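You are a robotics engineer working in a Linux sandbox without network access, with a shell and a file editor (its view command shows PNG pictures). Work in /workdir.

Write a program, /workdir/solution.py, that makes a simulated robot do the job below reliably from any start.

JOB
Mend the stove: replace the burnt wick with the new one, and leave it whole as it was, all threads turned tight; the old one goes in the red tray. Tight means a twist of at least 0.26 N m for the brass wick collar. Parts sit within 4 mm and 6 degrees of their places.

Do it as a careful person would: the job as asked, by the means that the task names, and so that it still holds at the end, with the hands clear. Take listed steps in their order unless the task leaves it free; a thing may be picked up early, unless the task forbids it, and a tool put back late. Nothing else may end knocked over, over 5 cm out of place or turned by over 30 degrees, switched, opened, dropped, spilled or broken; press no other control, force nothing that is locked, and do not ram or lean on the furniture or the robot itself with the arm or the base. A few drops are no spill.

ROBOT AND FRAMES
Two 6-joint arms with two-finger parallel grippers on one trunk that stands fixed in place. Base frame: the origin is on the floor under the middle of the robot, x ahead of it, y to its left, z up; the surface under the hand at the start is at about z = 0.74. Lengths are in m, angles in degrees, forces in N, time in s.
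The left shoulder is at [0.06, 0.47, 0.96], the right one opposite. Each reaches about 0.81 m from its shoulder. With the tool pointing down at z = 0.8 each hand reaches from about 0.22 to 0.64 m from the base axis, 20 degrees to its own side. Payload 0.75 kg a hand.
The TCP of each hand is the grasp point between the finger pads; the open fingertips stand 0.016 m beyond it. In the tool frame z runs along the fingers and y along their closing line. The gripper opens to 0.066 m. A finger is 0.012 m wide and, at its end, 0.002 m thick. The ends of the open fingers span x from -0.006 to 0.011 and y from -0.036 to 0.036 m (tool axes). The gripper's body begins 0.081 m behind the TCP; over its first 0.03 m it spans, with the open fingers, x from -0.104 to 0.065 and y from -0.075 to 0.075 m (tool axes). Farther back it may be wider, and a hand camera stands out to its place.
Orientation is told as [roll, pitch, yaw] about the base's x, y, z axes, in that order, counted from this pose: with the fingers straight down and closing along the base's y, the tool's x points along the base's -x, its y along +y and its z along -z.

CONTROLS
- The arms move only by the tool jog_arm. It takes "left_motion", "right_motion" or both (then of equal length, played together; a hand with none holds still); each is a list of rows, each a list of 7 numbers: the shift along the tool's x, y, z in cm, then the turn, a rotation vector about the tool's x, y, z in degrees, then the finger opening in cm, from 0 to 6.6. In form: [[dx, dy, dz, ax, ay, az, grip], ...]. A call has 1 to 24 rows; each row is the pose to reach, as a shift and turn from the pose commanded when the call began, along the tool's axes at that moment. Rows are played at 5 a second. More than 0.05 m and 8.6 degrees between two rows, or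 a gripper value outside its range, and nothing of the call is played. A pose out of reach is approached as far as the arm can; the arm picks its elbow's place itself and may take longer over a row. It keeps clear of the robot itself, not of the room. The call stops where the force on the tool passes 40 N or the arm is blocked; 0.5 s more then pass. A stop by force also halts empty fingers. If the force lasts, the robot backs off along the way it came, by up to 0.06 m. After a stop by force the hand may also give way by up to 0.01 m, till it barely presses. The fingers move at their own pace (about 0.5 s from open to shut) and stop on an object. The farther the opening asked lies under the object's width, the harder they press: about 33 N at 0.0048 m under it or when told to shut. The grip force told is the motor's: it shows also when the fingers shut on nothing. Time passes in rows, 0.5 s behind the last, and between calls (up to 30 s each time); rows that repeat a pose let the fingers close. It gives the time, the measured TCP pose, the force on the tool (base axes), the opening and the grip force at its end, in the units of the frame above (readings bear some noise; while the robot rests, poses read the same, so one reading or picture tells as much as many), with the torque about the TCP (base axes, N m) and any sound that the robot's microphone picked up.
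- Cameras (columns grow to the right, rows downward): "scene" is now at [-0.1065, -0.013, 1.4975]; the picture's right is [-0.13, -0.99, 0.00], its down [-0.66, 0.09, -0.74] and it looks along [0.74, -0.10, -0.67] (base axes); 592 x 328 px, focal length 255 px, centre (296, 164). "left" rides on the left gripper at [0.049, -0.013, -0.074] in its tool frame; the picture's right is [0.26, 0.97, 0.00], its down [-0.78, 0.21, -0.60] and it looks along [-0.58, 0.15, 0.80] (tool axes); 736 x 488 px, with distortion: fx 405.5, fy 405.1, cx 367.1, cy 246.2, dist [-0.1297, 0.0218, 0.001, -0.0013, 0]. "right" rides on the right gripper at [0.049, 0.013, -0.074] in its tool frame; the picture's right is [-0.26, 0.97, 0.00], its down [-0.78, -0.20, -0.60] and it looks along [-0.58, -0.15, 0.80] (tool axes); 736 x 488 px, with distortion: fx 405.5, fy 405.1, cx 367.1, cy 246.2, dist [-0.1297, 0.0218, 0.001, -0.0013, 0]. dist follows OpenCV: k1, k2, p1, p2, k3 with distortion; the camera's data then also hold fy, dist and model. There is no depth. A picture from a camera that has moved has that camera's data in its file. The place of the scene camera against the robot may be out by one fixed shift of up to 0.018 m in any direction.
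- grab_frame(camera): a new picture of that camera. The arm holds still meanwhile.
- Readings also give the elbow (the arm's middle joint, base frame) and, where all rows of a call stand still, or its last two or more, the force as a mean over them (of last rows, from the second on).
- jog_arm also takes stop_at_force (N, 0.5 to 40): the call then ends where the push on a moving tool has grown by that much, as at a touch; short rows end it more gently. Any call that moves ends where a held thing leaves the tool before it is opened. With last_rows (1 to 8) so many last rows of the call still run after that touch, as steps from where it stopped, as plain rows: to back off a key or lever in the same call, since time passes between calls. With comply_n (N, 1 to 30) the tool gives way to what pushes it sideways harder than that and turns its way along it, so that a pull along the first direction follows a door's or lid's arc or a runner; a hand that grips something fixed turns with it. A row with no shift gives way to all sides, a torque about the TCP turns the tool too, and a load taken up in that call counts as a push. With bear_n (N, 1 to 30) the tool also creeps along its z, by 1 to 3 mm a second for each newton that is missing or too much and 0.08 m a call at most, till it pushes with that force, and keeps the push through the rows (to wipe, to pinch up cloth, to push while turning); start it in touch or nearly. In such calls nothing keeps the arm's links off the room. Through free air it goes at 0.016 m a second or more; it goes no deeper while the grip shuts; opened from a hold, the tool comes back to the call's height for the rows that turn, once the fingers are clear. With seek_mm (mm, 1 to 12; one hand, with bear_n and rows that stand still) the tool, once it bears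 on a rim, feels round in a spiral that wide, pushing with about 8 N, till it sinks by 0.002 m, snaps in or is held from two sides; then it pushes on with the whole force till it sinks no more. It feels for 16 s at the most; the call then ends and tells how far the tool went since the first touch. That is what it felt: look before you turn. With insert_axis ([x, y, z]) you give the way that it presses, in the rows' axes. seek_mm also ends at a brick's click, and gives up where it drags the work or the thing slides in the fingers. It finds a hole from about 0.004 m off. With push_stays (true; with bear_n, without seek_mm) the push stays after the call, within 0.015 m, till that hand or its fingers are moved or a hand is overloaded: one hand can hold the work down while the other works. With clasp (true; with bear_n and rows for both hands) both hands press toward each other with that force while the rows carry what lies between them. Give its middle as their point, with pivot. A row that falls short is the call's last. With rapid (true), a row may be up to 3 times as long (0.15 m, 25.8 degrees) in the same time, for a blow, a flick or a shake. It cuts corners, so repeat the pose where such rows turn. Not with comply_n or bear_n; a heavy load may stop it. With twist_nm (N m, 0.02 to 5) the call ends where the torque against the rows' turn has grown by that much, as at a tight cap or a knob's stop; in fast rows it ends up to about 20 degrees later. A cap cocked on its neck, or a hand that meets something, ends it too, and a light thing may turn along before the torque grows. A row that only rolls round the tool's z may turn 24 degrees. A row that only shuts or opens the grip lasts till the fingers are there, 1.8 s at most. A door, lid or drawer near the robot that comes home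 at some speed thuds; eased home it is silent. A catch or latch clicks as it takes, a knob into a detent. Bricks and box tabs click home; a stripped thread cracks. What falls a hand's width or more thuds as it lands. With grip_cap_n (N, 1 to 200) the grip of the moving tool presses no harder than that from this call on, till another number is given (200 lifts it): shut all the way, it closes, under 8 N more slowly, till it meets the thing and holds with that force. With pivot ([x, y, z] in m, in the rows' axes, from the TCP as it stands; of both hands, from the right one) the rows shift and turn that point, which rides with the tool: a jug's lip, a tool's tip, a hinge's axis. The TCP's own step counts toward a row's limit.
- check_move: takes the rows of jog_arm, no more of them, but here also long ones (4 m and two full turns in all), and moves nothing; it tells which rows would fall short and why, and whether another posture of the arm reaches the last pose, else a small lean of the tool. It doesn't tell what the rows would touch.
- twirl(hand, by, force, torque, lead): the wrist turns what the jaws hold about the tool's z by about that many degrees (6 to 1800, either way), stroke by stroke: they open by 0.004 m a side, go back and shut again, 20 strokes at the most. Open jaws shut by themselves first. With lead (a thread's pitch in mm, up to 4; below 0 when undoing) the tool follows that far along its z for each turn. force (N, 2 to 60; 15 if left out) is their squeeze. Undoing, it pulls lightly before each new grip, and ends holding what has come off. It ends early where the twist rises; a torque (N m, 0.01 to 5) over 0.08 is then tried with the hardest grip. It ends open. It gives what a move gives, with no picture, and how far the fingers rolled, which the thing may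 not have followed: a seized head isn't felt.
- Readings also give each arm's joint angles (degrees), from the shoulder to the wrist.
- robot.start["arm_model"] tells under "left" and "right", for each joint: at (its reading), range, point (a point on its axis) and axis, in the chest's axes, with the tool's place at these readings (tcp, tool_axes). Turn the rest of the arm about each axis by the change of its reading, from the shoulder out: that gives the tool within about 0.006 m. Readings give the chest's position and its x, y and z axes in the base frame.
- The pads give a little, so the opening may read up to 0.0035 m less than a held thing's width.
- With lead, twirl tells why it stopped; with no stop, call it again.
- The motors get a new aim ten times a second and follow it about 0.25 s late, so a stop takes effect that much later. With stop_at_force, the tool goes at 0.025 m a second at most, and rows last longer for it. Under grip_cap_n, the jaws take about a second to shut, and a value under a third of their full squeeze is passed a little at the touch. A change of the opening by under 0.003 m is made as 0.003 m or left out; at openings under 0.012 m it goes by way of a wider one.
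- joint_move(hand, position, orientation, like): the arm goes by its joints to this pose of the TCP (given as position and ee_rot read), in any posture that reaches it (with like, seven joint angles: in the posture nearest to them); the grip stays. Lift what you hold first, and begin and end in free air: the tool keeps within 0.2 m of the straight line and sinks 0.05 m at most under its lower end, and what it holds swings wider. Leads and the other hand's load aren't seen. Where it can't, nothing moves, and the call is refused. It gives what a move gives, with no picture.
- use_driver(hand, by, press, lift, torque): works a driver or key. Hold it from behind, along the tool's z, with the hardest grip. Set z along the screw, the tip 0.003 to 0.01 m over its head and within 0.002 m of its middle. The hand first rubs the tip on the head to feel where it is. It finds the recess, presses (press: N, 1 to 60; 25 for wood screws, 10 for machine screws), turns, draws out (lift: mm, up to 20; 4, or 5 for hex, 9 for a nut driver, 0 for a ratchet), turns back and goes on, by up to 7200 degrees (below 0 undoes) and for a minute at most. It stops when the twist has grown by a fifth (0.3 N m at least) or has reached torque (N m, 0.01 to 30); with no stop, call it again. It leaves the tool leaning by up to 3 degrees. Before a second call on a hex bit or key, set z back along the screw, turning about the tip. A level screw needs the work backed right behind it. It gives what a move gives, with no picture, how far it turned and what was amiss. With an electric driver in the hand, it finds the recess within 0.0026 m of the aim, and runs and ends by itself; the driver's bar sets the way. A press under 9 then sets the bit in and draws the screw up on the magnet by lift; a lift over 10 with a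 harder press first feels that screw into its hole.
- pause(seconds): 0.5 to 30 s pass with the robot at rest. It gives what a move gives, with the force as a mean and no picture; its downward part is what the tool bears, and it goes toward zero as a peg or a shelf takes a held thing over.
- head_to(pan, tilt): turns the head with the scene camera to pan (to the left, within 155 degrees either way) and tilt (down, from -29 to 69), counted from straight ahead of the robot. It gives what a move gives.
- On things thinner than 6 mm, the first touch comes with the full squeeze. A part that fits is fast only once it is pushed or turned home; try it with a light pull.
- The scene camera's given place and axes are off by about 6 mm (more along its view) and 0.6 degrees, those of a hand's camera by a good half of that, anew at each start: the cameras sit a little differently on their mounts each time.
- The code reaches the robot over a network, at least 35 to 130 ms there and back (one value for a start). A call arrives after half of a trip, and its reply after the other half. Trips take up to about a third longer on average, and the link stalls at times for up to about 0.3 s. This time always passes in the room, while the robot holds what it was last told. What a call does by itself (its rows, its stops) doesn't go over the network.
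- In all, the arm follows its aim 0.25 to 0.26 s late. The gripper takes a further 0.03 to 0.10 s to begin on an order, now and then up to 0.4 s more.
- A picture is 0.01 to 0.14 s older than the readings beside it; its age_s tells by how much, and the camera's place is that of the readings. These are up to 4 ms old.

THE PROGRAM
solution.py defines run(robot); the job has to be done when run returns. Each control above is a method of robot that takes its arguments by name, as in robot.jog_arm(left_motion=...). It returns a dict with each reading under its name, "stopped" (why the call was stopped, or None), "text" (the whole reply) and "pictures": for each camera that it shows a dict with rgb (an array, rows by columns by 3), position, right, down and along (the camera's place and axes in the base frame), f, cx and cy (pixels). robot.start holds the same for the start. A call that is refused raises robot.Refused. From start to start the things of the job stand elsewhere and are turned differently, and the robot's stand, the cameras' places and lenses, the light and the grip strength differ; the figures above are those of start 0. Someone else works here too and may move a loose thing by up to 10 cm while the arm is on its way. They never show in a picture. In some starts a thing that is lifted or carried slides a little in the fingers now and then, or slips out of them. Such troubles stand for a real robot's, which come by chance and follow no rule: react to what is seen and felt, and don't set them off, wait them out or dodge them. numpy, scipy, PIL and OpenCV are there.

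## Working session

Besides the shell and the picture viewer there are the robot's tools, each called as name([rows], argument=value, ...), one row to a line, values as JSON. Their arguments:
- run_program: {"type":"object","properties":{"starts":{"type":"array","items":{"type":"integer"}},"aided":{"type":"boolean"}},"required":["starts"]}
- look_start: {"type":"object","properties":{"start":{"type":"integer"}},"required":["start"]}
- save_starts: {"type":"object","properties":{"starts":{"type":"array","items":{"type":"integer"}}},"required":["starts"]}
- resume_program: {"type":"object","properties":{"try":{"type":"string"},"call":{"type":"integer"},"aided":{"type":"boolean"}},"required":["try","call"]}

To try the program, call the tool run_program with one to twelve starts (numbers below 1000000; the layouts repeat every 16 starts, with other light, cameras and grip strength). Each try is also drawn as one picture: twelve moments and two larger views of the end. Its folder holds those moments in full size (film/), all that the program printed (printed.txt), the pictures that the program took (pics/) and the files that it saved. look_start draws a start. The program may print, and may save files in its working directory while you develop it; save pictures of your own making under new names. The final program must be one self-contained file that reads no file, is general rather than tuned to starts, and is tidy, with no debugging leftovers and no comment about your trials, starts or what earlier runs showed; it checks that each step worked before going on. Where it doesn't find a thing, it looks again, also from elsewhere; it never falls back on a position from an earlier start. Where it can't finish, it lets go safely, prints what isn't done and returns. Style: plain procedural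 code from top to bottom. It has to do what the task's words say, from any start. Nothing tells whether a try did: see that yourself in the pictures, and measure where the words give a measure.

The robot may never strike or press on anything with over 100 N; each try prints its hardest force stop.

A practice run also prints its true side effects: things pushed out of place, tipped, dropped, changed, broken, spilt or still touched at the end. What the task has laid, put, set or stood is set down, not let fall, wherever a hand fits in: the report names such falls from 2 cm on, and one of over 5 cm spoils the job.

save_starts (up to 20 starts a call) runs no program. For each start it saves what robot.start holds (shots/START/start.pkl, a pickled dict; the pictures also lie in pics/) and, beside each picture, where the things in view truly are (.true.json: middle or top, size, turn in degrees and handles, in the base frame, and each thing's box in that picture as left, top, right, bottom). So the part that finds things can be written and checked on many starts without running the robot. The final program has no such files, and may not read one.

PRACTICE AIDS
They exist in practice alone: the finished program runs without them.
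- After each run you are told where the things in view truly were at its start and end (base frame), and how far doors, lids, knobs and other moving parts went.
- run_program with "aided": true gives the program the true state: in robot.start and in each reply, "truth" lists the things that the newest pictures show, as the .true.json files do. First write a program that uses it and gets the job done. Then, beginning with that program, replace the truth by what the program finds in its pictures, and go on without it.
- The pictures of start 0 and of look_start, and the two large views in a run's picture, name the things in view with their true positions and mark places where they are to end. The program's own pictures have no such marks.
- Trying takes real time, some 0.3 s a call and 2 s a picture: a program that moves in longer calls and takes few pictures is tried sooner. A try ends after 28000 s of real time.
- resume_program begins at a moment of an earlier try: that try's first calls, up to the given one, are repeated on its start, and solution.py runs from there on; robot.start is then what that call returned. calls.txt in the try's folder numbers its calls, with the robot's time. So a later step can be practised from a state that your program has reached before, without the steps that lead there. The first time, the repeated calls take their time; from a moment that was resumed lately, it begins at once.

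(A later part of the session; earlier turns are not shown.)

```bash
cd /workdir; cat src/60_see.py
```

```text
# ---------------------------------------------------------------- looking

SEEN = 0.35     # the share of a model's edges that must match for the thing to count as seen
SURE = 0.47     # the same where it was not expected just so
FAINT = 0.27    # and where it is all but certain to be there


def finger_cover(gap):
    """Solids, in the tool's frame, that take in all of the fingers that the hand camera can see."""
    wedge = [(9, -1, 17), (-3, -1, 17), (9, 2.7, 17), (-3, 2.7, 17), (-21, -1, -70), (-21, 30, -70),
             (20.5, 27, -40), (20.5, -1, -40), (19.5, 30, -70)]
    knuckle = [(x, y, z) for x, z in ((18, -34), (25, -38), (28.5, -45), (27, -53), (18, -70), (5, -70))
               for y in (2, 27)]
    return both_fingers(wedge, 'unknown', gap) + both_fingers(knuckle, 'unknown', gap)


def both_fingers(corners, colour, gap):
    return [hull([(x, side * y, z) for x, y, z in corners], colour, pose((0, side * gap / 2, 0))) for side in (1, -1)]


def look(arm):
    """A picture of the hand camera, with its pose and what hides parts of it."""
    view = prepare(world.robot.grab_frame(camera=arm.name)['pictures'][arm.name])
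    view.update(pose=tool(arm) @ arm.mount, cover=moved(inv(arm.mount), finger_cover(arm.gap)))
    return view


def look_from_head(pan, tilt):
    for arm in world.arms.values():
        if not arm.held:
            go_to_rest(arm)
    call('head_to', pan=pan, tilt=tilt)
    picture = world.robot.grab_frame(camera='scene')['pictures']['scene']
    return dict(prepare(picture), pose=pose(world.head_error) @ camera_pose(picture), cover=[])


def viewing_pose(arm, target, distance, lean=0, turn=0, spin=0):
    """A pose within reach, as near as may be to the one asked for, from which the hand camera faces target."""
    for scale, more in product((1, 0.85, 1.2, 0.7, 1.45), (0, 10, 20, 30, -15, -30, -45)):
        axes = hand_pose((0, 0, 0), heading_to(arm, target) + turn, lean + more, spin)
        camera = axes @ arm.mount
        eye = target - scale * distance * camera[:3, 2]
        goal = pose(eye - camera[:3, 3]) @ axes
        hidden = np.interp(STAND[0, 2], (target[2], eye[2]), (target[0], eye[0])) < STAND[0, 0] + 0.02
        if not hidden and reachable(arm, goal) and shortfall(arm, posture(arm, goal), OPEN, obstacles(), CLEARANCE) < 0:
            return goal
    return None


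def look_at(arm, target, distance, **way):
    arm.opening = OPEN
    goal = viewing_pose(arm, target, distance, **way)
    if goal is None:
        raise Trouble(f'the {arm.name} hand cannot get a view of {np.round(target, 2)}')
    go_to_rest(other_arm(arm))
    travel(arm, goal)
    return look(arm)


def seen_from(view, frame, solids, others):
    """Solids at frame, all that may hide them, and the way up, in the camera's frame."""
    camera = inv(view['pose'])
    return moved(camera @ frame, solids), view['cover'] + moved(camera, others), camera[:3, 2]


def locate(view, solids, frame, free, others=(), tries=3):
    """Fits solids that lie near frame; `free` are twists in the base frame. Gives the fit, with the new frame."""
    camera = inv(view['pose'])
    spins = free[:, 3:] @ camera[:3, :3].T
    twists = np.c_[free[:, :3] @ camera[:3, :3].T + np.cross(camera[:3, 3], spins), spins]
    result = fit(view, *seen_from(view, frame, solids, others), twists, (camera @ frame)[:3, 3], tries)
    result['frame'] = view['pose'] @ result['motion'] @ camera @ frame
    return result


def surroundings(without):
    """The solids, in the base frame, of all known things but these; the tray counts only up to its floor."""
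    return [solid for thing in world.things if root(thing).known and thing not in without
            for solid in moved(raised(thing.frame, thing.floor and thing.floor - thing.height), thing.solids)]


def in_sight(view, solids, frame, others):
    return len(visible_edges(view, *seen_from(view, frame, solids, others))[0]) >= 30


def observe(view, thing, shifts, turns, frame=None, least=SEEN):
    """Measures a thing, with what rests on it, near where it should be: True, False, or None if it is hidden."""
    frame = thing.frame if frame is None else frame
    solids, others = pile_solids(thing), surroundings(pile(thing))
    if not in_sight(view, solids, frame, others):
        return None
    result = locate(view, solids, frame, freedoms(pose(apply(frame, (0, 0, thing.height / 2))), shifts, turns), others)
    if result['share'] < least:
        return False
    shift_pile(thing, result['frame'])
    return True


def observe_standing(view, thing, shift=0.006):
    """Measures a thing that stands flat on the table."""
    flat = pose((*thing.frame[:2, 3], world.table), (0, 0, bearing(thing.frame[:, 0])))
    return observe(view, thing, (shift, shift, 0.0015), (0.4, 0.4, 3 if thing.period else 0), flat)


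def still_standing(view, thing, shift):
    """The same from a poor angle or from afar, where a shift of a few millimetres is put down to the view."""
    before = thing.frame
    seen = observe_standing(view, thing, shift)
    if norm(thing.frame[:2, 3] - before[:2, 3]) < 0.005:
        shift_pile(thing, before)
    return seen is not False


def is_missing(view, part):
    """Whether a part that is partly covered fails to show where it should."""
    others, free = surroundings([part]), freedoms(pose(middle_of(part)), 0.0015, (1, 1, 2))
    return in_sight(view, part.solids, part.frame, others) and (
        locate(view, part.solids, part.frame, free, others)['share'] < SEEN + 0.05)


def observe_held(view, arm, room=0.0):
    """Measures how the held part sits in the fingers, where it may have slid or swivelled; tells whether it shows."""
    part, hand, fits = arm.held, tool(arm), []
    slides = [(slide, 0, 2) for slide in (0.006, 0.012, 0.018)]
    swivels = [(0, swivel, 2) for swivel in (-12, 12, -24, 24)]
    for slide, swivel, scale in [(0, 0, 1), (0, 0, 3)] + slides + swivels:
        frame = raised(hand @ pose(turn=(0, swivel, 0)) @ inv(arm.grip), -slide)
        free = freedoms(hand, np.hypot(np.array([0.002, 0.001, 0.002]) * scale, room), np.array([2, 3, 2]) * scale)
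        fits.append(locate(view, part.solids, frame, free, surroundings([part])))
        if fits[0]['share'] > SURE + 0.1:
            break
    best = max(fits, key=lambda result: result['share'] + 0.08 * (result is fits[0]))
    shows = best['share'] > (SEEN + 0.05 if best is fits[0] else SURE)
    if shows:
        part.frame = best['frame']
        arm.grip = inv(part.frame) @ hand
    return shows


def is_round(solid):
    return 'points' in solid and norm(solid['at'][:2, 2:]) < 0.005


def best_yaw(view, solids, frame, period):
    """Turns a frame about its own axis till the handles, knobs and bars among the solids match best."""
    odd, plain = [s for s in solids if not is_round(s)], [s for s in solids if is_round(s)]

    def match(yaw):
        points, normals, steps = visible_edges(view, *seen_from(view, spun(frame, yaw), odd, moved(frame, plain)))
        shown = response(view, 'coarse', project(view, points)[:, None], normals, steps) if len(points) else 0
        return np.sum(np.tanh(shown / 0.2) - 0.2) - abs(yaw) / 60

    return spun(frame, max(np.arange(-period / 2, period / 2, 2.5), key=match))


# ---------------------------------------------------------------- calibrating

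def calibrate_mount(arm):
    """Finds the camera's place on the hand from the open fingers, held over bare table."""
    tips = [(x, y, z) for xs, width, z in (((7.9, -1.9), 1.7, 16), ((14.5, -8.6), 15.2, -16))
            for x in xs for y in (0, width)]
    shafts = [(x, y, z) for xs, width, z in (((15.5, -9.6), 16, -14), ((30, -20), 36, -60))
              for x in xs for y in (-1, width)]
    for spot in islice(free_spots(0.1, [arm], (0.45, arm.side * 0.3)), 3):
        view = look_at(arm, spot.frame[:3, 3], 0.22)
        fits = []
        for depth in (-0.005, 0, 0.005):
            guess = pose((0, 0, depth)) @ inv(arm.mount)
            result = fit(view, moved(guess, both_fingers(tips, 'black', arm.gap)),
                         moved(guess, both_fingers(shafts, 'unknown', arm.gap)), np.array([0, 0, -1.0]),
                         freedoms(np.eye(4), 0.003, 0.3), guess[:3, 3])
            fits.append((result['share'], inv(result['motion'] @ guess)))
        share, mount = max(fits, key=lambda pair: pair[0])
        if share > 0.45:
            arm.mount = mount
            return
    raise GiveUp(f'the {arm.name} camera does not show its fingers')


def solve_calibration(arm, sightings, stove, stove_fixed):
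    """Joint offsets, stove pose and camera mount that best explain how the hand camera saw the stove.

    Also gives how far the sightings miss, in their usual errors, and which of them misses most.
    """
    def unpack(x):
        place = pose(stove[:3, 3] + x[9:12], (0, 0, bearing(stove[:, 0]) + x[12]))
        return x[:6], x[6:9], place, arm.mount @ pose(x[13:16], x[16:])

    def misses(x):
        offsets, shift, place, mount = unpack(x)
        out, drift = [], []
        for angles, seen in sightings:
            frame = pose(shift) @ forward(arm.links, angles + offsets)[0]
            gap, turn = gap_between(frame @ mount @ seen, place)
            out += [gap / 0.0007, turn / (0.2, 0.2, 0.4)]
            drift.append(frame[:3, 3] - forward(arm.links, angles)[0][:3, 3])
        out += [offsets / (0.5, 0.5, 0.5, 3, 3, 3), x[13:] / (0.0004, 0.0004, 0.0015, 0.3, 0.3, 0.3),
                [(place[2, 3] - world.table) / 0.003], x[9:13] / (0.0003, 0.0003, 0.0003, 0.3) * stove_fixed]
        return np.concatenate(out + [np.mean(drift, 0) / 0.004])

    scale = [1] * 6 + [0.003] * 6 + [1] + [0.001] * 3 + [0.3] * 3
    solution = least_squares(misses, np.zeros(19), loss='soft_l1', f_scale=2, x_scale=scale)
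    worst = norm(solution.fun[:6 * len(sightings)].reshape(-1, 6), axis=1).argmax()
    return unpack(solution.x), np.sqrt(np.mean(solution.fun ** 2)), worst


def sight_stove(view, first):
    """The stove's pose as an uncalibrated arm sees it, or None."""
    tank = world.tank
    solids, frame, others = pile_solids(tank), tank.frame, surroundings(pile(tank))
    about = pose(view['pose'][:3, 3])
    wide = np.vstack([freedoms(about, 0.012, 2.5), freedoms(frame, 0, (0, 0, 2))])
    result = locate(view, [s for s in solids if is_round(s) or not first], frame, wide, others, tries=6)
    frame = best_yaw(view, solids, result['frame'], 360) if first else result['frame']
    for _ in range(3):
        result = locate(view, solids, frame, freedoms(frame, 0.003, (1.5, 1.5, 3)), others)
        frame = result['frame']
    return frame if result['share'] > SEEN else None


def calibrate(arm):
    """Learns where this hand and its camera truly are, from several views of the stove."""
    if arm.calibrated:
        return
    tank, sightings = world.tank, []
    stove_fixed = any(other.calibrated for other in world.arms.values())
    calibrate_mount(arm)
    ways = [(10, 30, 0), (-5, 0, 0), (20, 0, 0), (8, -30, 0), (15, 0, -80), (15, 15, 40), (25, -15, 0), (5, 15, -40)]
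    for lean, turn, spin in ways * 2:
        top = top_of(tank)
        target = np.r_[tank.frame[:2, 3], world.table + 0.6 * (top - world.table)]
        way = dict(lean=lean, turn=turn * arm.side, spin=spin * arm.side)
        if viewing_pose(arm, target, 0.29, **way) is None:
            continue
        view = look_at(arm, target, 0.29, **way)
        frame = sight_stove(view, first=not sightings and not stove_fixed)
        if frame is None:
            continue
        sightings.append((arm.angles.copy(), inv(view['pose']) @ frame))
        stove = tank.frame if stove_fixed else frame
        (arm.offsets, arm.shift, stove, mount), miss, worst = solve_calibration(arm, sightings, stove, stove_fixed)
        shift_pile(tank, stove)
        if len(sightings) >= (3 if stove_fixed else 5):
            if miss < 1.5:
                arm.mount, arm.calibrated = mount, True
                world.table = world.table if stove_fixed else stove[2, 3]
                return
            del sightings[worst]
    raise GiveUp(f'the {arm.name} arm could not be calibrated on the stove')


# ---------------------------------------------------------------- finding

HEAD_VIEWS = (0, 48), (25, 42), (-25, 42), (10, 58)
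WORK_AREA = np.array([0.45, 0.0])


def tipped(thing, tilt, yaw):
    """The thing's frame when it is tilted so far toward the heading yaw, with its middle at the origin."""
    return pose(turn=(0, 0, yaw)) @ pose(turn=(0, tilt, 0)) @ pose((0, 0, -thing.height / 2))


def resting_pose(thing, tilt, yaw):
    """The same, standing on the origin."""
    body = thing.solids[0]
    outline = np.insert(body['points'], 1, 0, axis=1)
    lowest = apply(tipped(thing, tilt, 0) @ body['at'], outline)[:, 2].min()
    return raised(tipped(thing, tilt, yaw), max(-lowest, thing.height / 2 * abs(np.cos(np.radians(tilt)))))


def spins(thing, frames):
    """These frames, each in the turns about its own axis that a search must try for a square or four-barred thing."""
    return [spun(frame, yaw) for frame in frames for yaw in (range(0, 90, 15) if thing.period == 90 else [0])]


def attitudes(thing):
    """The ways in which a thing may rest on the table."""
    ways = [np.eye(4)]
    if thing.fallen:
        lying = min(range(55, 110), key=lambda tilt: apply(resting_pose(thing, tilt, 0), (0, 0, thing.height / 2))[2])
        ways.append(resting_pose(thing, 180, 0))
        ways += [resting_pose(thing, lying, yaw) for yaw in range(0, 360, 20) if thing.height > 0.03]
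    return spins(thing, ways)


def on_table(place):
    return STAND[0, 0] < place[0] < world.far_edge


def slants(patch, blur):
    """How clearly, and in which direction, each pixel of a patch lies on an edge, whatever its colours."""
    patch = np.asarray(patch, np.float32)
    sharp, smooth = (cv2.GaussianBlur(patch, (0, 0), sigma) for sigma in (blur, 4))
    down, right = np.gradient(sharp @ OPPONENT.T, axis=(0, 1))
    doubled = ((right + 1j * down) ** 2).sum(2) / (smooth.mean(2) + 0.3 * patch.mean() + 1) ** 2
    doubled /= np.abs(doubled) + 0.002
    return np.dstack([doubled.real, doubled.imag]).astype(np.float32)


def fan(centre, step, count):
    """A square grid of points, `step` apart, that lie round centre on a sphere about the camera."""
    across = unit(np.cross((0, 1, 0), centre))
    offsets = square(count) @ (step * np.array([across, np.cross(unit(centre), across), (0, 0, 0)]))
    angles = norm(offsets, axis=2, keepdims=True) / norm(centre)
    return centre * np.cos(angles) + offsets * np.sinc(angles / np.pi)


def scan(view, model, frames, side, nearer=np.inf):
    """Compares a square of the view with the model's looks at each frame; gives likeness, frame and line of sight.

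    Known things hide the view where they are nearer than `nearer`.
    """
    camera = inv(view['pose'])
    step, half = model.size / 14, 18
    centre = apply(camera @ frames[0], model.middle)
    grid = fan(centre, step, half + int(0.7 * side / step))
    pixels = project(view, grid).astype(np.float32)
    zoom = step * view['focal'][0] / centre[2]
    patch = cv2.remap(cv2.GaussianBlur(view['rgb'], (0, 0), 0.4 * zoom), pixels, None, cv2.INTER_LINEAR,
                      borderMode=cv2.BORDER_REPLICATE)
    rays = (grid / np.maximum(grid[..., 2:], 1e-3))[::2, ::2]
    depths = cast(view['cover'] + moved(camera, model.others), rays.reshape(-1, 3), camera[:3, 2])[0]
    hidden = maximum_filter(depths.reshape(rays.shape[:2]) * norm(rays, axis=2) < nearer, 2)
    hidden = hidden.repeat(2, 0).repeat(2, 1)[:len(grid), :len(grid)]
    seen = slants(patch, 0.8) * (in_picture(view, pixels) & ~hidden)[..., None]
    for frame in frames:
        rays = fan(apply(camera @ frame, model.middle), step, half).reshape(-1, 3)
        depths, colours = cast(moved(camera @ frame, model.solids), rays / rays[:, 2:], camera[:3, 2])
        outline = maximum_filter(np.isfinite(depths).reshape(2 * half + 1, -1), 5).astype(np.float32)
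        expected = slants(np.nan_to_num(colours, nan=40).reshape(*outline.shape, 3), np.hypot(0.9, 0.7 / zoom))
        expected *= outline[..., None]
        energy = cv2.matchTemplate((seen ** 2).sum(2), outline, cv2.TM_CCORR) + 0.1 * outline.sum()
        scores = cv2.matchTemplate(seen, expected, cv2.TM_CCORR) / (norm(expected) + 1e-6) / np.sqrt(energy)
        for row, column in np.argwhere((scores == maximum_filter(scores, 9)) & (scores > 0.15)):
            yield scores[row, column], frame, view['pose'][:3, :3] @ grid[row + half, column + half]


def likeliest(guesses, count):
    return sorted(guesses, key=lambda guess: -guess[0])[:count]


def scattered(guesses, eye, model):
    """The likeliest guesses along each of the few likeliest lines of sight."""
    chosen = []
    for count in (16, 10, 6, 4)[:len(guesses)]:
        sights = np.array([unit(apply(guess[1], model.middle) - eye) for guess in guesses])
        best = max(range(len(guesses)), key=lambda k: guesses[k][0])
        near = norm(sights - sights[best], axis=1) < model.size / norm(guesses[best][1][:3, 3] - eye)
        chosen += likeliest(compress(guesses, near), count)
        guesses = list(compress(guesses, ~near))
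        if not guesses:
            break
    return chosen


def guess_on_table(view, thing, model, centre, span):
    """Poses on the table within `span` of centre that look like the thing, with their freedoms."""
    eye, centre, ways = view['pose'][:3, 3], np.r_[centre[:2], world.table], attitudes(thing)
    side, upright, lying, upturned = 0.2 * norm(centre - eye), [], [], []
    for cell in centre + side * square(int(span / side + 0.5)).reshape(-1, 3):
        shown = in_picture(view, project(view, apply(inv(view['pose']), cell)), -20)
        if shown and any(on_table(cell + (k * side / 2, 0, 0)) for k in (-1, 1)):
            for likeness, frame, sight in scan(view, model, [pose(cell) @ way for way in ways], side):
                middle = apply(frame, model.middle)
                place = eye + sight * (middle[2] - eye[2]) / sight[2]
                if np.abs(place - middle).max() < 0.65 * side and on_table(place):
                    kind = (upright, lying, upturned)[round(tilt_of(frame) / 90)]
                    turns = (1, 1, 6) if kind is upright else (3, 3, 8)
                    free = freedoms(pose(place), (model.size / 12, model.size / 12, 0.003), turns)
                    kind.append((likeness, pose(place - middle) @ frame, free))
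    return likeliest(upright, 4) + likeliest(lying, 9) + likeliest(upturned, 4)


def guess_leaning(view, part, model, centre, span):
    """Poses on or against other things within `span` of centre that look like the part, with their freedoms."""
    eye, around, guesses = view['pose'][:3, 3], obstacles(part), []
    aim, depth = unit(centre - eye), eye[2] - world.table
    ways = spins(part, [tipped(part, tilt, yaw) for tilt in range(0, 181, 20)
                        for yaw in np.linspace(0, 360, int(18 * np.sin(np.radians(tilt))) + 1, endpoint=False)])
    for distance in np.hypot(depth, norm((centre - eye)[:2]) + span) / 1.12 ** np.arange(10):
        frames = [pose(eye + distance * aim) @ way for way in ways]
        for likeness, frame, sight in scan(view, model, frames, span + model.size, distance - model.size / 3):
            place = eye + sight
            if likeness > 0.25 and place[2] > world.table + 0.01 and cdist([place], around).min() < model.size:
                swing = np.degrees(np.arccos(min(aim @ unit(sight), 1))) * unit(np.cross(aim, sight))
                frame = pose(eye, swing) @ pose(-eye) @ frame
                if overlap(part, frame, around, 0) > -0.015:
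                    about = pose(place, view['pose'][:3, :3])
                    guesses.append((likeness, frame, freedoms(about, (model.size / 10, model.size / 10, 0.012), 8)))
    return scattered(guesses, eye, model)


def is_other_wick(thing, frame):
    """Whether a find of one wick is only the other one."""
    other = {world.old_wick: world.new_wick, world.new_wick: world.old_wick}.get(thing)
    return bool(other) and norm(apply(frame, (0, 0, thing.height / 2)) - middle_of(other)) < 0.03


def ranked(fits):
    return sorted(fits, key=lambda result: -result['share'] - result['likeness'])


def search(view, thing, centre, span):
    """Where a thing may have come to rest within `span` of centre: different fits, the best first."""
    solids = pile_solids(thing)
    top = max((inv(thing.frame) @ other.frame)[2, 3] + other.height for other in pile(thing))
    model = Record(solids=[solid for solid in solids if is_round(solid) or thing.period == 90],
                   others=surroundings(pile(thing)), middle=np.array([0, 0, top / 2]),
                   size=np.hypot(thing.radius, top / 2))
    guesses = guess_on_table(view, thing, model, centre, span)
    if thing.fallen and view['cover']:
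        guesses += guess_leaning(view, thing, model, centre, span)
        guesses += [(0.65, seat, freedoms(seat, 0.004, 4)) for seat in spins(thing, [place_on(thing, thing.guide)])]
    results = []
    for result in ranked(dict(locate(view, model.solids, frame, free, model.others, 1), likeness=likeness, free=free)
                         for likeness, frame, free in guesses):
        ends = [apply(other['frame'], [(0, 0, 0), (0, 0, 0.05)]) for other in [result] + results]
        new = all(norm(other - ends[0], axis=1).max() > 0.01 for other in ends[1:])
        if new and result['count'] > 4 and len(results) < 10 and not is_other_wick(thing, result['frame']):
            results.append(result)
    for result in results:
        if thing.period:
            result['frame'] = best_yaw(view, solids, result['frame'], thing.period)
        result.update(locate(view, solids, result['frame'], result['free'], model.others))
    return ranked(result for result in results if result['share'] > SEEN and result['count'] > 6)


def survey():
    """Notes roughly where the head camera shows the stove, the tray and the new wick."""
    wanted = [world.tank, world.tray, world.new_wick]
    for pan, tilt in HEAD_VIEWS:
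        view = look_from_head(pan, tilt)
        for thing in wanted:
            for result in [] if thing.known else search(view, thing, WORK_AREA, 0.75)[:1]:
                shift_pile(thing, result['frame'])
                thing.known = True
        if all(thing.known for thing in wanted):
            return
    if not world.tank.known:
        raise GiveUp('the stove is nowhere to be seen')


def triangulate(part, frame, first, second):
    """Fits a part in two views by turns, free to slide along the other's line of sight; gives the last two fits."""
    fits = [dict(frame=frame)]
    for view, other, scale in ((second, first, 3), (first, second, 1.5), (second, first, 1)):
        about = pose(apply(fits[-1]['frame'], (0, 0, part.height / 2)), other['pose'][:3, :3])
        free = freedoms(about, (0.003, 0.003, 0.004 * scale), 2 * scale)
        fits.append(locate(view, part.solids, fits[-1]['frame'], free, surroundings([part])))
    return fits[-2:]


def look_again(arm, part, first, frames):
    """Tries the likely frames of a fallen part, place by place, in a view from another side; gives one or None."""
    middle, last = (0, 0, part.height / 2), part.frame
    for _ in range(3):
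        if not frames:
            break
        part.frame, place = frames[0], apply(frames[0], middle)
        turns = (turn for turn in (-50, 50, -25, 25, 0) if viewing_pose(arm, place, 0.26, turn=turn) is not None)
        views = [look_at(arm, place, 0.26, turn=turn) for turn in islice(turns, 1)]
        part.frame = last
        near = [norm(apply(frame, middle) - place) < 0.07 for frame in frames]
        pairs = [triangulate(part, frame, first, second) for frame in compress(frames, near) for second in views]
        for pair in sorted(pairs, key=lambda pair: -sum(result['evidence'] for result in pair)):
            shares = [result['share'] * (result['count'] > 6) for result in pair]
            if min(shares) > SEEN and sum(shares) > 1 and not is_other_wick(part, pair[1]['frame']):
                return pair[1]['frame']
        frames = list(compress(frames, np.logical_not(near)))
    return None


def note_found(thing, frame):
    """Takes a thing's pose; a part that has landed on its seat or on its foot no longer counts as fallen."""
    alike = [spun(frame, yaw) for yaw in range(0, 360, thing.period or 10)]
    shift_pile(thing, min(alike, key=lambda other: norm(gap_between(thing.frame, other)[1])))
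    thing.known = True
    if thing.fallen and is_seated(thing):
        thing.on, thing.fallen = thing.guide, False
        centre_on_guide(thing)
    elif tilt_of(frame) < 4 and abs(frame[2, 3] - world.table) < 0.004:
        thing.fallen = False


def inspect(thing, place, span, distance):
    """Searches round a place with a hand camera; tells whether the thing is there."""
    place = np.r_[place[:2], max(place[2], world.table + thing.height / 2)]
    for arm in sorted(world.arms.values(), key=lambda arm: norm(place - shoulder(arm)) - 0.25 * arm.calibrated):
        if viewing_pose(arm, place, distance) is not None:
            calibrate(arm)
            view = look_at(arm, place, distance)
            if thing.fallen:
                still_standing(view, world.tank, 0.006)
            frames = [result['frame'] for result in search(view, thing, place, span)]
            frame = look_again(arm, thing, view, frames) if thing.fallen else next(iter(frames), None)
            if frame is not None:
                note_found(thing, frame)
            break
    return thing.known


def find(thing):
    """Looks for a lost thing: round its last place, then with the head, then all over the table."""
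    if on_table(middle_of(thing)) and inspect(thing, middle_of(thing), 0.16, 0.32):
        return
    thing.fallen = thing.guide is not None
    for pan, tilt in HEAD_VIEWS[:2]:
        for result in search(look_from_head(pan, tilt), thing, WORK_AREA, 0.75)[:2]:
            if inspect(thing, result['frame'][:3, 3], 0.06, 0.28):
                return
    x, y, _ = world.tank.frame[:3, 3]
    places = [np.array([ahead, y + aside, 0]) for ahead in np.linspace(STAND[0, 0] + 0.07, x + 0.03, 3)
              for aside in np.arange(-3, 4) * 0.19]
    for place in sorted(places, key=lambda place: norm((place - middle_of(thing))[:2])):
        if inspect(thing, place, 0.16, 0.34):
            return
    raise GiveUp(f'the {thing.name} is nowhere to be found')
```

```bash
cd /workdir; cat src/65_plan.py src/70_carry.py
```

```text
# ---------------------------------------------------------------- planning

PAD = 0.003         # the middle of the finger pads along the tool's x
STANDOFF = 0.042    # how far back along its fingers the hand comes in from
THREAD = 0.006      # how high the collar sits before its thread takes
SPARE = 0.005       # reach that a plan keeps in hand


def free_spots(radius, arms, near, reach=(0.31, 0.55), without=None, kept=()):
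    """Patches of bare table, the best first: near a place, in the arms' easy reach and clear of those kept."""
    stove = world.tank.frame[:3, 3]
    places = (square(70) * 0.01 + (WORK_AREA[0], stove[1], world.table)).reshape(-1, 3)
    x, aside = places[:, 0], np.abs(places[:, 1] - stove[1])
    good = (x - radius > STAND[0, 0] + 0.077) & (x + radius < stove[0] + 0.03 + 0.35 * aside) & (aside + radius < 0.63)
    taken = [thing for thing in world.things + list(kept) if thing is not without and not holder(thing)]
    room = np.min([norm((places - middle_of(thing))[:, :2], axis=1) - extent(thing, thing.frame)[2]
                   - 0.1 * (not root(thing).known) for thing in taken], 0) - radius
    cost = norm(places[:, :2] - near, axis=1) + 10 * np.maximum(0.05 - room, 0)
    for arm in arms:
        distance = norm((places - shoulder(arm))[:, :2], axis=1)
        good &= (distance > reach[0]) & (distance < reach[1] + 0.18)
        cost += 20 * np.maximum(distance - reach[1], 0)
    good &= room > 0.015
    while good.any():
        spot = new_thing('table', [], 0, 0, 1000 * radius)
        spot.frame, spot.known = pose(places[good][cost[good].argmin()]), True
        yield spot
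        good &= norm(places - spot.frame[:3, 3], axis=1) > 0.045


def choose_park(part):
    """Keeps a patch of table beside the stove for a part."""
    arm = world.worker
    near = world.tank.frame[:2, 3] + (-0.15, (0.4 if part.top.out else 0.08) * arm.side)
    world.parks.pop(part, None)
    reach = 0.30 + part.top.out, 0.55 + part.top.out
    for spot in free_spots(part.radius, [arm], near, reach, part, world.parks.values()):
        world.parks[part] = spot
        return spot
    raise GiveUp(f'there is no room on the table for the {part.name}')


def place_on(part, base):
    """The part's frame when it stands on base, but for a turn about its axis."""
    rise = part.seat - base.seat + THREAD * (part is world.collar) if base is part.guide else base.floor
    return pose(apply(base.frame, (0, 0, rise)), root(base).frame[:3, :3])


def is_seated(part):
    """Whether the part sits on its guide; the collar may be anywhere along its thread."""
    off = inv(place_on(part, part.guide)) @ part.frame
    if part is world.collar:
        return norm(off[:2, 3]) < 0.02 and -0.02 < off[2, 3] < 0.004 and tilt_of(off) < 6
    turn = (bearing(off[:, 0]) + part.period / 2) % part.period - part.period / 2 if part.period else 0
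    return norm(off[:2, 3]) < 0.004 and -0.005 < off[2, 3] < 0.003 and tilt_of(off) < 3.2 and abs(turn) < 3.5


def centre_on_guide(part):
    """Notes a part that sits on its guide as being exactly on its axis, so that errors do not add up."""
    place = place_on(part, part.guide)
    off = inv(place) @ part.frame
    shift_pile(part, place @ pose((0, 0, off[2, 3] * (part is world.collar)), (0, 0, bearing(off[:, 0]))))


def headroom(part, frame):
    """How far a part at frame must rise to be clear of what it rests on."""
    return max(overlap(part, frame, obstacles(part)), 0) + CLEARANCE


def hover(arm, frame, grip, height, spare=0.002):
    """Tool pose for holding a part `height` above frame, tipped about its foot as far as the reach demands."""
    for tip in (0, 2, 4, 7):
        turn = pose(turn=tip * toward(heading_to(arm, frame[:3, 3]) - 90))[:3, :3]
        goal = pose(frame[:3, 3] + (0, 0, height), turn @ frame[:3, :3]) @ grip
        if reachable(arm, goal, spare):
            return goal
    return None


def has_room(arm, part, hold, goal, spare):
    """Whether the open hand can come in to goal, and back out, without touching anything but the part."""
    return all(reachable(arm, stop, spare)
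               and shortfall(arm, posture(arm, stop), hold.opening, obstacles(part), hold.margin) < 0
               for stop in (goal, backed(goal, STANDOFF)))


def workable(arm, part, frame, hold, grip, spare=SPARE):
    """Whether the hand can take the part so at frame and lift it, or set it down there."""
    return (tilt_of(frame @ grip) > 120 and has_room(arm, part, hold, frame @ grip, spare)
            and hover(arm, frame, grip, headroom(part, frame), spare) is not None)


def grips(arm, part, frame, hold):
    """Tool poses, in the part's frame, for taking it by this hold at frame; the most natural first."""
    end = pose((0, 0, hold.height - part.seat), (180 * (hold is part.foot), 0, 0))
    natural = toward(heading_to(arm, frame[:3, 3])) if abs(frame[2, 2]) > 0.87 else (0, 0, -1)
    first = bearing(natural @ (frame @ end)[:3, :3])
    ways = product(range(-180, 180, 90 if part.period == 90 else 30), hold.leans, (0, 180))
    for turn, lean, spin in sorted(ways, key=lambda way: abs(way[0]) + abs(way[1]) * (6 if hold.wall else 0.6) + way[2] / 2):
        yaw = turn + (45 + 90 * round((first - 45) / 90) if part.period == 90 else first)
        straight = hand_pose(-hold.out * toward(yaw), yaw, 0, -90 * arm.side * hold.wall)
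        yield spun(end @ straight @ pose(turn=(hold.tilt, 0, 0)) @ pose(turn=(0, -lean, 0)), spin) @ pose((-PAD, 0, 0))


def picks(part, frame, hold):
    """The arms and grips that can take the part by this hold at frame."""
    for arm in (world.worker, other_arm(world.worker)):
        for grip in grips(arm, part, frame, hold):
            if workable(arm, part, frame, hold, grip):
                yield arm, hold, grip


def placement(arm, part, base, grip, spare=SPARE):
    """A frame in which this grip can set the part on base, or None."""
    frame = place_on(part, base)
    heading = heading_to(arm, frame[:3, 3])
    facing = frame[:3, :3] @ (grip[:3, 2] - 10 * grip[:3, 3] - 0.1 * grip[:3, 0])
    natural = (heading - bearing(facing) + 180) % 360 - 180
    yaws = natural + np.array([0, -25, 25, -50, 50, -80, 80, -120, 120, 180])
    if base is part.guide and part.period:
        yaws = np.arange(0, 360, part.period)
    elif base is part.guide and abs(natural) < 25:
        yaws = np.r_[0, yaws]
    for yaw, inward in product(yaws, (0, 0.01, 0.02) if base is world.tray else (0,)):
        goal = pose(-inward * toward(heading)) @ spun(frame, yaw)
        if workable(arm, part, goal, part.top, grip, spare):
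            return goal
    return None


def plan_carry(part, frame, base, spare=SPARE):
    """An arm, hold and grip that take the part from frame to base in one go, or None."""
    return next((pick for pick in picks(part, frame, part.top)
                 if placement(pick[0], part, base, pick[2], spare) is not None), None)


def stopovers(part, base):
    """Patches of table from which the part can go on to base."""
    first = holder(part) or nearest_arm(part)
    for arms in ([first, nearest_arm(base)], world.arms.values()):
        for spot in islice(free_spots(part.radius, arms, middle_of(part)[:2], without=part), 8):
            if plan_carry(part, spot.frame, base, 2 * SPARE):
                yield spot


def plan_hand_over(giver, part, grip):
    """A frame in which a part held by its foot can be offered to the other hand, and that hand's grip; or None."""
    taker, around = other_arm(giver), obstacles(part)
    for x, rise in product((0.36, 0.42), (0.2, 0.27, 0.34)):
        level = pose((x, 0, world.table + rise)) @ tipped(part, 90, -90 * giver.side)
        frames = [spun(level, spin) for spin in range(0, 360, 30)]
        for frame in sorted(frames, key=lambda frame: (frame @ grip)[2, 2] - 10 * (frame @ grip)[2, 3])[:5]:
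            if overlap(part, frame, around) > -CLEARANCE or not has_room(giver, part, part.foot, frame @ grip, 0.02):
                continue
            giving = hand_balls(frame @ grip, part.foot.opening)
            for other in grips(taker, part, frame, part.top):
                taking = hand_balls(frame @ other, part.top.opening)
                apart = cdist(giving[:, :3], taking[:, :3]) - giving[:, 3:] - taking[:, 3]
                if apart.min() > 0.008 and has_room(taker, part, part.top, frame @ other, 0.02):
                    return frame, other
    return None


def plan_pick(part, frame, base):
    """How to take a part from frame to base: directly, by way of a stopover, or by its foot to turn it; or None."""
    options = list(picks(part, frame, part.top))
    stops = chain([(base, 0.03)] * (base is world.tray), [(base, SPARE)],
                  ((spot, 2 * SPARE) for spot in (stopovers(part, base) if options else [])))
    for stop, spare in stops:
        for arm, hold, grip in options:
            if placement(arm, part, stop, grip, spare) is not None:
                return arm, hold, grip
    return next((pick for pick in picks(part, frame, part.foot) if plan_hand_over(pick[0], part, pick[2])), None)


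def plan_shift(part, options):
    """For a round part that lies awkwardly: one of these picks and a handier frame to lay it in, or two Nones."""
    spots = free_spots(part.radius + 0.03, [world.worker], middle_of(part)[:2], without=part)
    for spot, way in product(islice(spots, 4), [] if part.period else attitudes(part)[2:]):
        frames = [spun(spot.frame @ way, spin) for spin in range(0, 360, 10)]
        for arm, hold, grip in options if options and plan_pick(part, frames[0], spot) else []:
            frame = min(frames, key=lambda frame: (frame @ grip)[2, 2])
            if workable(arm, part, frame, hold, grip):
                return (arm, hold, grip), frame
    return None, None


def choose_pick(part, base):
    """The arm, hold and grip with which to take up a part that is to go to base."""
    any_way = (pick for hold in (*part.lying, part.top, part.foot) for pick in picks(part, part.frame, hold))
    pick = plan_pick(part, part.frame, base) or plan_shift(part, list(any_way))[0]
    if pick is None:
        lose(root(part), fallen=root(part).fallen)
        raise Trouble(f'the {part.name} cannot be taken where it seems to be')
    return pick

# ---------------------------------------------------------------- carrying

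PRESS = 0.004       # how far the command goes on beyond a touch


def confirm(view, part):
    """Measures a part and what it rests on; what is not there is noted as lost."""
    base_seen = part.on is None or observe_standing(view, root(part)) is not False
    room = 0.008 if part.on is None else 0.005 if part.on is world.tray else 0.0015
    turns = (3, 3, 4) if part.fallen else (1.8, 1.8, 3 if part.period else 0)
    if not observe(view, part, (room, room, 0.004 if part.fallen else 0.002), turns, least=FAINT):
        if not base_seen:
            lose(root(part), fallen=False)
        lose(part, fallen=part.fallen or part.on is not None)
        raise Trouble(f'the {part.name} is not where it should be')


def check_base(view, base):
    """Looks past the held part at where it is to go."""
    bottom = root(base)
    if not still_standing(view, bottom, 0.008 if base is world.tray else 0.003):
        lose(bottom, fallen=False)
        for result in search(view, base, base.frame[:3, 3], 0.12)[:1] if base is world.tray else []:
            note_found(base, result['frame'])
        raise Trouble(f'the {bottom.name} is not where it was')


def measure_turn(arm, part):
    """Finds from a distance, where handles and knobs show, how a part and the tank under it are turned."""
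    view = look_at(arm, middle_of(part), 0.27, lean=15)
    for thing in (part, part.on) if part.on else (part,):
        frame = best_yaw(view, thing.solids, thing.frame, part.period) if thing is part else thing.frame
        result = locate(view, thing.solids, frame, freedoms(frame, 0.002, (0.7, 0.7, 3)), surroundings([thing]))
        if result['share'] > SEEN:
            thing.frame = spun(thing.frame, bearing((inv(thing.frame) @ result['frame'])[:, 0]))


def take(arm, part, hold):
    """Shuts the fingers on the part that lies between them."""
    set_fingers(arm, 0, 200 if hold.wall else part.squeeze)
    if abs(arm.gap - hold.width) > 0.0015 + 0.08 * hold.width:
        set_fingers(arm, hold.opening)
        move(arm, backed(tool_at(arm, arm.aim), STANDOFF))
        raise Trouble(f'the fingers did not close on the {part.name} as they should')
    arm.held, arm.hold, arm.grip = part, hold, inv(part.frame) @ tool(arm)


def come_in(arm, goal):
    """Lines the open hand up with goal, and moves it in along its fingers."""
    move(arm, backed(goal, STANDOFF - 0.01))
    settle(arm, 0.002)
    stopped = move(arm, goal)
    if not stopped:
        settle(arm, 0.0012, gains=[0.8])
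    if stopped or (inv(goal) @ tool(arm))[2, 3] < -0.006:
        move(arm, backed(goal, STANDOFF))
        raise Trouble(f'the {arm.name} hand met something on its way in')
    settle(arm, 0.0012, gains=(0.5, 0.35, 0.25, 0.25, 0.25))


def draw_clear(arm, part):
    """Draws a fallen part away from anything tall that it lies against, so that it cannot hook on when lifted."""
    around, middle = obstacles(part), middle_of(part)
    _, _, radius, bottom = extent(part, part.frame)
    tall = around[(norm((around - middle)[:, :2], axis=1) < radius) & (around[:, 2] > middle[2] + 0.02)]
    if bottom < world.table + 0.005 and len(tall):
        frame = pose(0.035 * toward(bearing(middle - tall.mean(0)))) @ arm.origin
        if all(hover(arm, frame, arm.grip, height) is not None for height in (0.008, headroom(part, frame))):
            move(arm, hover(arm, frame, arm.grip, 0.008), step=0.005)
            arm.origin = frame


def lift_off(arm):
    """Lifts the held part straight off what it rests on; lets go of it there if it sticks."""
    part, base = arm.held, arm.held.on
    arm.origin = tool_at(arm, arm.aim) @ inv(arm.grip)
    part.on = None
    if part.fallen:
        draw_clear(arm, part)
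    stops = [hover(arm, arm.origin, arm.grip, share * headroom(part, arm.origin)) for share in (0.55, 1)]
    for step in (0.007, 0.003):
        if stops[-1] is not None and not move(arm, *stops, step=step):
            if stops[-1][2, 3] - tool(arm)[2, 3] > 0.02:
                break
            return settle(arm, 0.004)
    move(arm, arm.origin @ arm.grip)
    let_go(arm)
    part.on = base
    back_out(arm)
    raise Trouble(f'the {part.name} does not come up')


def pick_up(arm, part, hold, grip):
    calibrate(arm)
    if hold is part.foot:
        calibrate(other_arm(arm))
    go_to_rest(other_arm(arm))
    arm.opening = hold.opening
    travel(arm, backed(part.frame @ grip, STANDOFF))
    confirm(look(arm), part)
    come_in(arm, part.frame @ grip)
    take(arm, part, hold)
    lift_off(arm)


def wiggle(arm, centre, radius):
    """Circles the pressing hand, so that a part that has caught on a rim finds its way in."""
    circle = [pose(radius * min(1, k / 4) * toward(45 * k)) @ centre for k in range(1, 14)]
    move(arm, *circle, centre)


def lower(arm, goal, entry):
    """Lowers the held part to goal, minding the fit that begins `entry` above it; tells whether it may be let go."""
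    target = goal @ arm.grip
    move(arm, raised(target, entry + 0.006))
    settle(arm, 0.0008 if entry else 0.002)
    for level in [entry - 0.009] * (entry > 0.015) + [0]:
        for count, radius in enumerate((0.004, 0.006, 0.008, None)):
            move(arm, raised(target, level - PRESS), step=0.004)
            height = tool(arm)[2, 3] - target[2, 3]
            if height < level + (0.003 if entry else 0.018) or (count and height < entry - 0.004):
                break
            if radius is None or not entry:
                return False
            wiggle(arm, raised(target, height - PRESS), radius)
    if entry:
        move(arm, raised(target, height))
    return True


def let_go(arm):
    """Takes the push off the held part and opens the fingers."""
    arm.held = None
    arm.trim, arm.aim = np.zeros(6), arm.angles.copy()
    press(arm, 0)
    set_fingers(arm, arm.hold.opening)


def back_out(arm):
    """Draws the open hand back along its fingers, and inward where its reach ends."""
    for inward in (0, 0.005, 0.012):
        goal = backed(pose(-inward * toward(heading_to(arm, tool(arm)[:3, 3]))) @ tool(arm), STANDOFF)
        if reachable(arm, goal):
            break
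    move(arm, goal)


def set_down(arm, base, goal):
    """Carries the held part to goal on base (None: the table), sets it there and looks at how it sits."""
    part, fitted = arm.held, base is arm.held.guide
    for distance in (0.06, 0) if base is world.tray else (0,):
        above = hover(arm, goal, arm.grip, headroom(part, goal))
        travel(arm, backed(above, distance) if distance and reachable(arm, backed(above, distance)) else above)
        view = look(arm)
        observe_held(view, arm)
        if base:
            offset = inv(base.frame) @ goal
            check_base(view, base)
            goal = base.frame @ offset
    if not lower(arm, goal, part.entry * fitted):
        move(arm, above)
        if base:
            put_aside(arm)
        raise Trouble(f'the {part.name} did not go down into its place')
    let_go(arm)
    part.frame, part.on, part.fallen = goal, base, tilt_of(goal) > 4
    back_out(arm)
    before = world.tank.frame
    confirm(look(arm), part)
    if fitted and part.top.out:
        # The wide parts hide the tank and have some play, which must not add up from one to the next.
        drift = (world.tank.frame - before)[:3, 3]
        shift_pile(world.tank, pose(-unit(drift) * min(norm(drift), 0.001)) @ world.tank.frame)
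    if part.period > 90 and not part.fallen:
        measure_turn(arm, part)


def set_on_first(arm, stops):
    """Sets the held part on the first of these things or patches of table that its grip allows."""
    for stop in stops:
        goal = placement(arm, arm.held, stop, arm.grip, 0.002 if stop.solids else SPARE)
        if goal is not None:
            set_down(arm, stop if stop.solids else None, goal)
            return True
    return False


def put_aside(arm):
    """Stands or lays the held part on the nearest free patch of table, or else puts it back where it was."""
    part = arm.held
    spots = islice(free_spots(part.radius, [arm], middle_of(part)[:2]), 12)
    if arm.hold is not part.top or not set_on_first(arm, spots):
        lying = plan_shift(part, [(arm, arm.hold, arm.grip)])[1]
        set_down(arm, None, arm.origin if lying is None else lying)


def hand_over(giver):
    """Turns a part over: it is held out by its foot, and the other hand takes it by its top."""
    part, taker = giver.held, other_arm(giver)
    plan = plan_hand_over(giver, part, giver.grip)
    if plan is None:
        return put_aside(giver)
    frame, grip = plan
    travel(giver, frame @ giver.grip)
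    settle(giver, 0.003)
    taker.opening = part.top.opening
    try:
        travel(taker, backed(part.frame @ grip, 2.5 * STANDOFF))
        for distance, room in ((2.5 * STANDOFF, 0.007), (STANDOFF, 0.003)):
            move(taker, backed(part.frame @ grip, distance))
            if not observe_held(look(taker), giver, room):
                raise Trouble(f'the {part.name} does not show in the {giver.name} hand')
        come_in(taker, part.frame @ grip)
        take(taker, part, part.top)
    except Trouble:
        go_to_rest(taker)
        raise
    let_go(giver)
    back_out(giver)
    go_to_rest(giver)
    taker.origin = giver.origin


def carry_on(part, base):
    """Does the next thing that it takes to get a part onto base."""
    arm = holder(part)
    if arm and part.on:
        let_go(arm)
        back_out(arm)
    elif arm and not root(base).known:
        put_aside(arm)
    elif arm and arm.hold is part.foot:
        hand_over(arm)
    elif arm:
        if arm.hold in part.lying or not set_on_first(arm, chain([base], stopovers(part, base))):
            put_aside(arm)
    elif not world.tank.known:
        find(world.tank)
    elif not root(part).known:
        find(root(part))
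    elif not root(base).known:
        find(root(base))
    elif part is world.collar and is_seated(part):
        unscrew_collar(world.worker)
    else:
        arm, hold, grip = choose_pick(part, base)
        pick_up(arm, part, hold, grip)


def in_place(part, base):
    """Whether the part sits as it should on base, or stands on the table if there is none."""
    if holder(part) or not root(part).known:
        return False
    if base is None:
        return part.on is None and not part.fallen
    if base is part.guide:
        return part.on is base and is_seated(part)
    x, y, z = apply(inv(base.frame), middle_of(part))
    return base.known and max(abs(x), abs(y)) < 0.04 and z < base.floor + part.height / 2 + 0.006


def try_to_bring(part, base, steps):
    """Works at getting a part onto base (None: the table) from wherever it is; tells whether it got there."""
    failures = 0
    for _ in range(steps):
        if in_place(part, base):
            break
        try:
            if failures >= 3 and holder(part) and not part.on:
                failures = 0
                put_aside(holder(part))
            else:
                carry_on(part, base or choose_park(part))
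        except Trouble as trouble:
            print(f'Trying again: {trouble}.')
            failures += 1
    if not in_place(part, base):
        return False
    world.parks.pop(part, None)
    if base is part.guide:
        centre_on_guide(part)
    return True


def bring(part, base=None):
    if not try_to_bring(part, base, 30):
        raise GiveUp(f'the {part.name} could not be brought to its place')


def fit_over(part, under):
    """Fits a part over another; where it does not go in, or has shifted the other, that one is seen to first."""
    for _ in range(4):
        if try_to_bring(part, part.guide, 9) and not is_missing(look(world.worker), under):
            return
        bring(part)
        lose(under, fallen=True)
        bring(under, under.guide)
    raise GiveUp(f'the {part.name} could not be fitted')
```

```bash
cd /workdir; cat src/80_job.py
```

```text
# ---------------------------------------------------------------- the collar

WRIST_END = 160     # degrees that the wrist turns either way in a stroke
TIGHT = 0.26        # N m that the collar needs
TWIST = 0.36        # N m that it is given


def collar_height():
    """How far the collar stands above the place where its thread is home."""
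    return world.collar.frame[2, 3] - world.table - world.collar.seat


def over_collar(yaw):
    collar = world.collar
    return hand_pose(apply(collar.frame, (0, 0, collar.top.height - collar.seat)), yaw)


def measure_collar(arm):
    """Measures the tank and the collar each on its own, as the collar has some play on its thread."""
    view, tank, collar = look(arm), world.tank, world.collar
    observe_standing(view, tank)
    collar.on = None
    tank_seen = observe_standing(view, tank, 0.002)
    collar.on = tank
    if not observe(view, collar, 0.002, (2, 2, 0)):
        lose(collar if tank_seen else tank, fallen=bool(tank_seen))
        raise Trouble('the collar is not where it was')
    centre_on_guide(collar)


def grip_collar(arm, wrist):
    """Takes the collar anew, with the wrist's axis on its own and the wrist turned anticlockwise by so much."""
    collar = world.collar
    if arm.held:
        let_go(arm)
    else:
        collar.on, collar.fallen = world.tank, False
        centre_on_guide(collar)
        heading = heading_to(arm, collar.frame[:3, 3])
        go_to_rest(other_arm(arm))
        arm.opening = collar.top.opening
        travel(arm, backed(over_collar(heading), STANDOFF))
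        measure_collar(arm)
        come_in(arm, over_collar(heading))
    roll(arm, wrist - arm.side * arm.aim[5])
    measure_collar(arm)
    move(arm, over_collar(bearing(-tool_at(arm, arm.aim)[:3, 0])))
    settle(arm, 0.001)
    take(arm, collar, collar.top)


def collar_is_free(arm):
    """Pulls lightly on the held collar; it stays up only if it comes without the tank."""
    start, collar, tank = tool(arm), world.collar, world.tank
    move(arm, raised(start, 0.018), step=0.004)
    collar.on, standing = None, tank.frame
    observe(look(arm), tank, (0.002, 0.002, 0.004), (0.5, 0.5, 0))
    free = tool(arm)[2, 3] - start[2, 3] - max(tank.frame[2, 3] - standing[2, 3], 0) > 0.0065
    shift_pile(tank, standing)
    collar.on = tank
    if not free:
        move(arm, start, step=0.004)
    return free


def unscrew_collar(arm):
    """Turns the collar off its thread and lifts it; the hand presses at first so that the tank stays put."""
    for stroke in range(9):
        grip_collar(arm, -WRIST_END)
        last_turn = collar_height() > THREAD - 0.001 or stroke > 2
        if stroke == 0:
            press(arm, 10)
            roll(arm, 18, step=3)
            if abs(arm.torque[2]) > 0.4:
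                raise GiveUp('the collar does not come loose')
            press(arm, 0)
        roll(arm, WRIST_END - arm.side * arm.aim[5], step=15)
        if last_turn and collar_is_free(arm):
            return lift_off(arm)
    raise GiveUp('the collar does not come off its thread')


def run_collar_down(arm):
    """Turns the collar down its thread till it meets its seat; gives the torque that friction alone showed."""
    friction = []
    for _ in range(8):
        grip_collar(arm, WRIST_END)
        height = collar_height()
        press(arm, 5)
        if not roll(arm, -2 * WRIST_END, step=14 if height > 0.0035 else 7, twist_nm=0.15):
            friction.append(arm.torque[2])
        elif height < 0.0035:
            return np.median(friction) if friction else 0.12
    raise Trouble('the collar does not run down its thread')


def tighten_collar(arm, friction):
    """Tightens the collar in small steps, pressing so that the tank stays put; grips anew where it slips."""
    best = 0
    for count, wrist in enumerate((20, 55, 5, 40, -10)):
        grip_collar(arm, wrist)
        press(arm, 12)
        twists = [0]
        while len(twists) < 14 and twists[-1] > max(twists) - 0.12 and best < TWIST:
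            roll(arm, -2)
            twists.append(arm.torque[2] - friction)
            best = max(best, min(twists[-2:]))
        roll(arm, 2)
        if best >= TWIST - 0.015 * count:
            break
    let_go(arm)
    back_out(arm)
    measure_collar(arm)
    if best < TIGHT + 0.03 or collar_height() > 0.0025:
        raise Trouble(f'the collar is not tight (it took {best:.2f} N m)')


def screw_collar_on(arm):
    for _ in range(5):
        try:
            fit_over(world.collar, world.new_wick)
            return tighten_collar(arm, run_collar_down(arm))
        except Trouble as trouble:
            print(f'Trying again: {trouble}.')
    raise GiveUp('the collar could not be turned tight')


# ---------------------------------------------------------------- the job

def get_ready():
    """Finds the things, and calibrates the arm that is nearer to the stove."""
    survey()
    rough = world.tank.frame[:3, 3].copy()
    world.worker = nearest_arm(world.tank)
    world.far_edge = rough[0] + 0.17
    calibrate(world.worker)
    world.head_error = np.r_[(world.tank.frame[:3, 3] - rough)[:2], 0]
    for thing in (world.tray, world.new_wick):
        shift_pile(thing, pose(world.head_error) @ thing.frame)
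    for part in [world.spreader, world.collar] + world.covers[1:]:
        choose_park(part)


def mend_stove(to_do):
    """Does the job, striking each stage off the list as it is done."""
    w = world
    get_ready()
    for part in reversed([w.collar] + w.covers):
        bring(part)
    to_do.pop(0)
    bring(w.old_wick, w.tray)
    to_do.pop(0)
    bring(w.new_wick, w.tank)
    to_do.pop(0)
    screw_collar_on(w.worker)
    to_do.pop(0)
    bring(w.spreader, w.tank)
    for under, part in zip(w.covers, w.covers[1:]):
        fit_over(part, under)
    to_do.pop(0)


def stand_back(arm):
    """Leaves what the hand holds on the table, or on its thread, and gets the hand clear."""
    try:
        if arm.held and arm.held.on is None:
            put_aside(arm)
    except (Trouble, GiveUp) as trouble:
        print(f'While putting a part aside: {trouble}.')
    try:
        if arm.held and arm.held.on is None:
            move(arm, raised(tool(arm), world.table - extent(arm.held, arm.held.frame)[3]), stop_at_force=10)
        if arm.held:
            let_go(arm)
            back_out(arm)
        go_to_rest(arm)
    except (Trouble, GiveUp) as trouble:
        print(f'While standing back: {trouble}.')


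def run(robot):
    vars(world).update(robot=robot, table=0.74, far_edge=0.76, head_error=np.zeros(3), parks={}, knocks=0)
    world.arms = {hand: new_arm(robot.start, hand) for hand in ('left', 'right')}
    describe_things()
    to_do = ['taking the stove apart', 'putting the burnt wick in the red tray', 'fitting the new wick',
             'screwing the collar tight', 'putting the stove together']
    try:
        mend_stove(to_do)
    except (Trouble, GiveUp) as trouble:
        print(f'Stopped: {trouble}.')
    for arm in sorted(world.arms.values(), key=lambda arm: arm.held is None):
        stand_back(arm)
    print('Not done: ' + ', '.join(to_do) + '.' if to_do else 'The stove is mended.')
```

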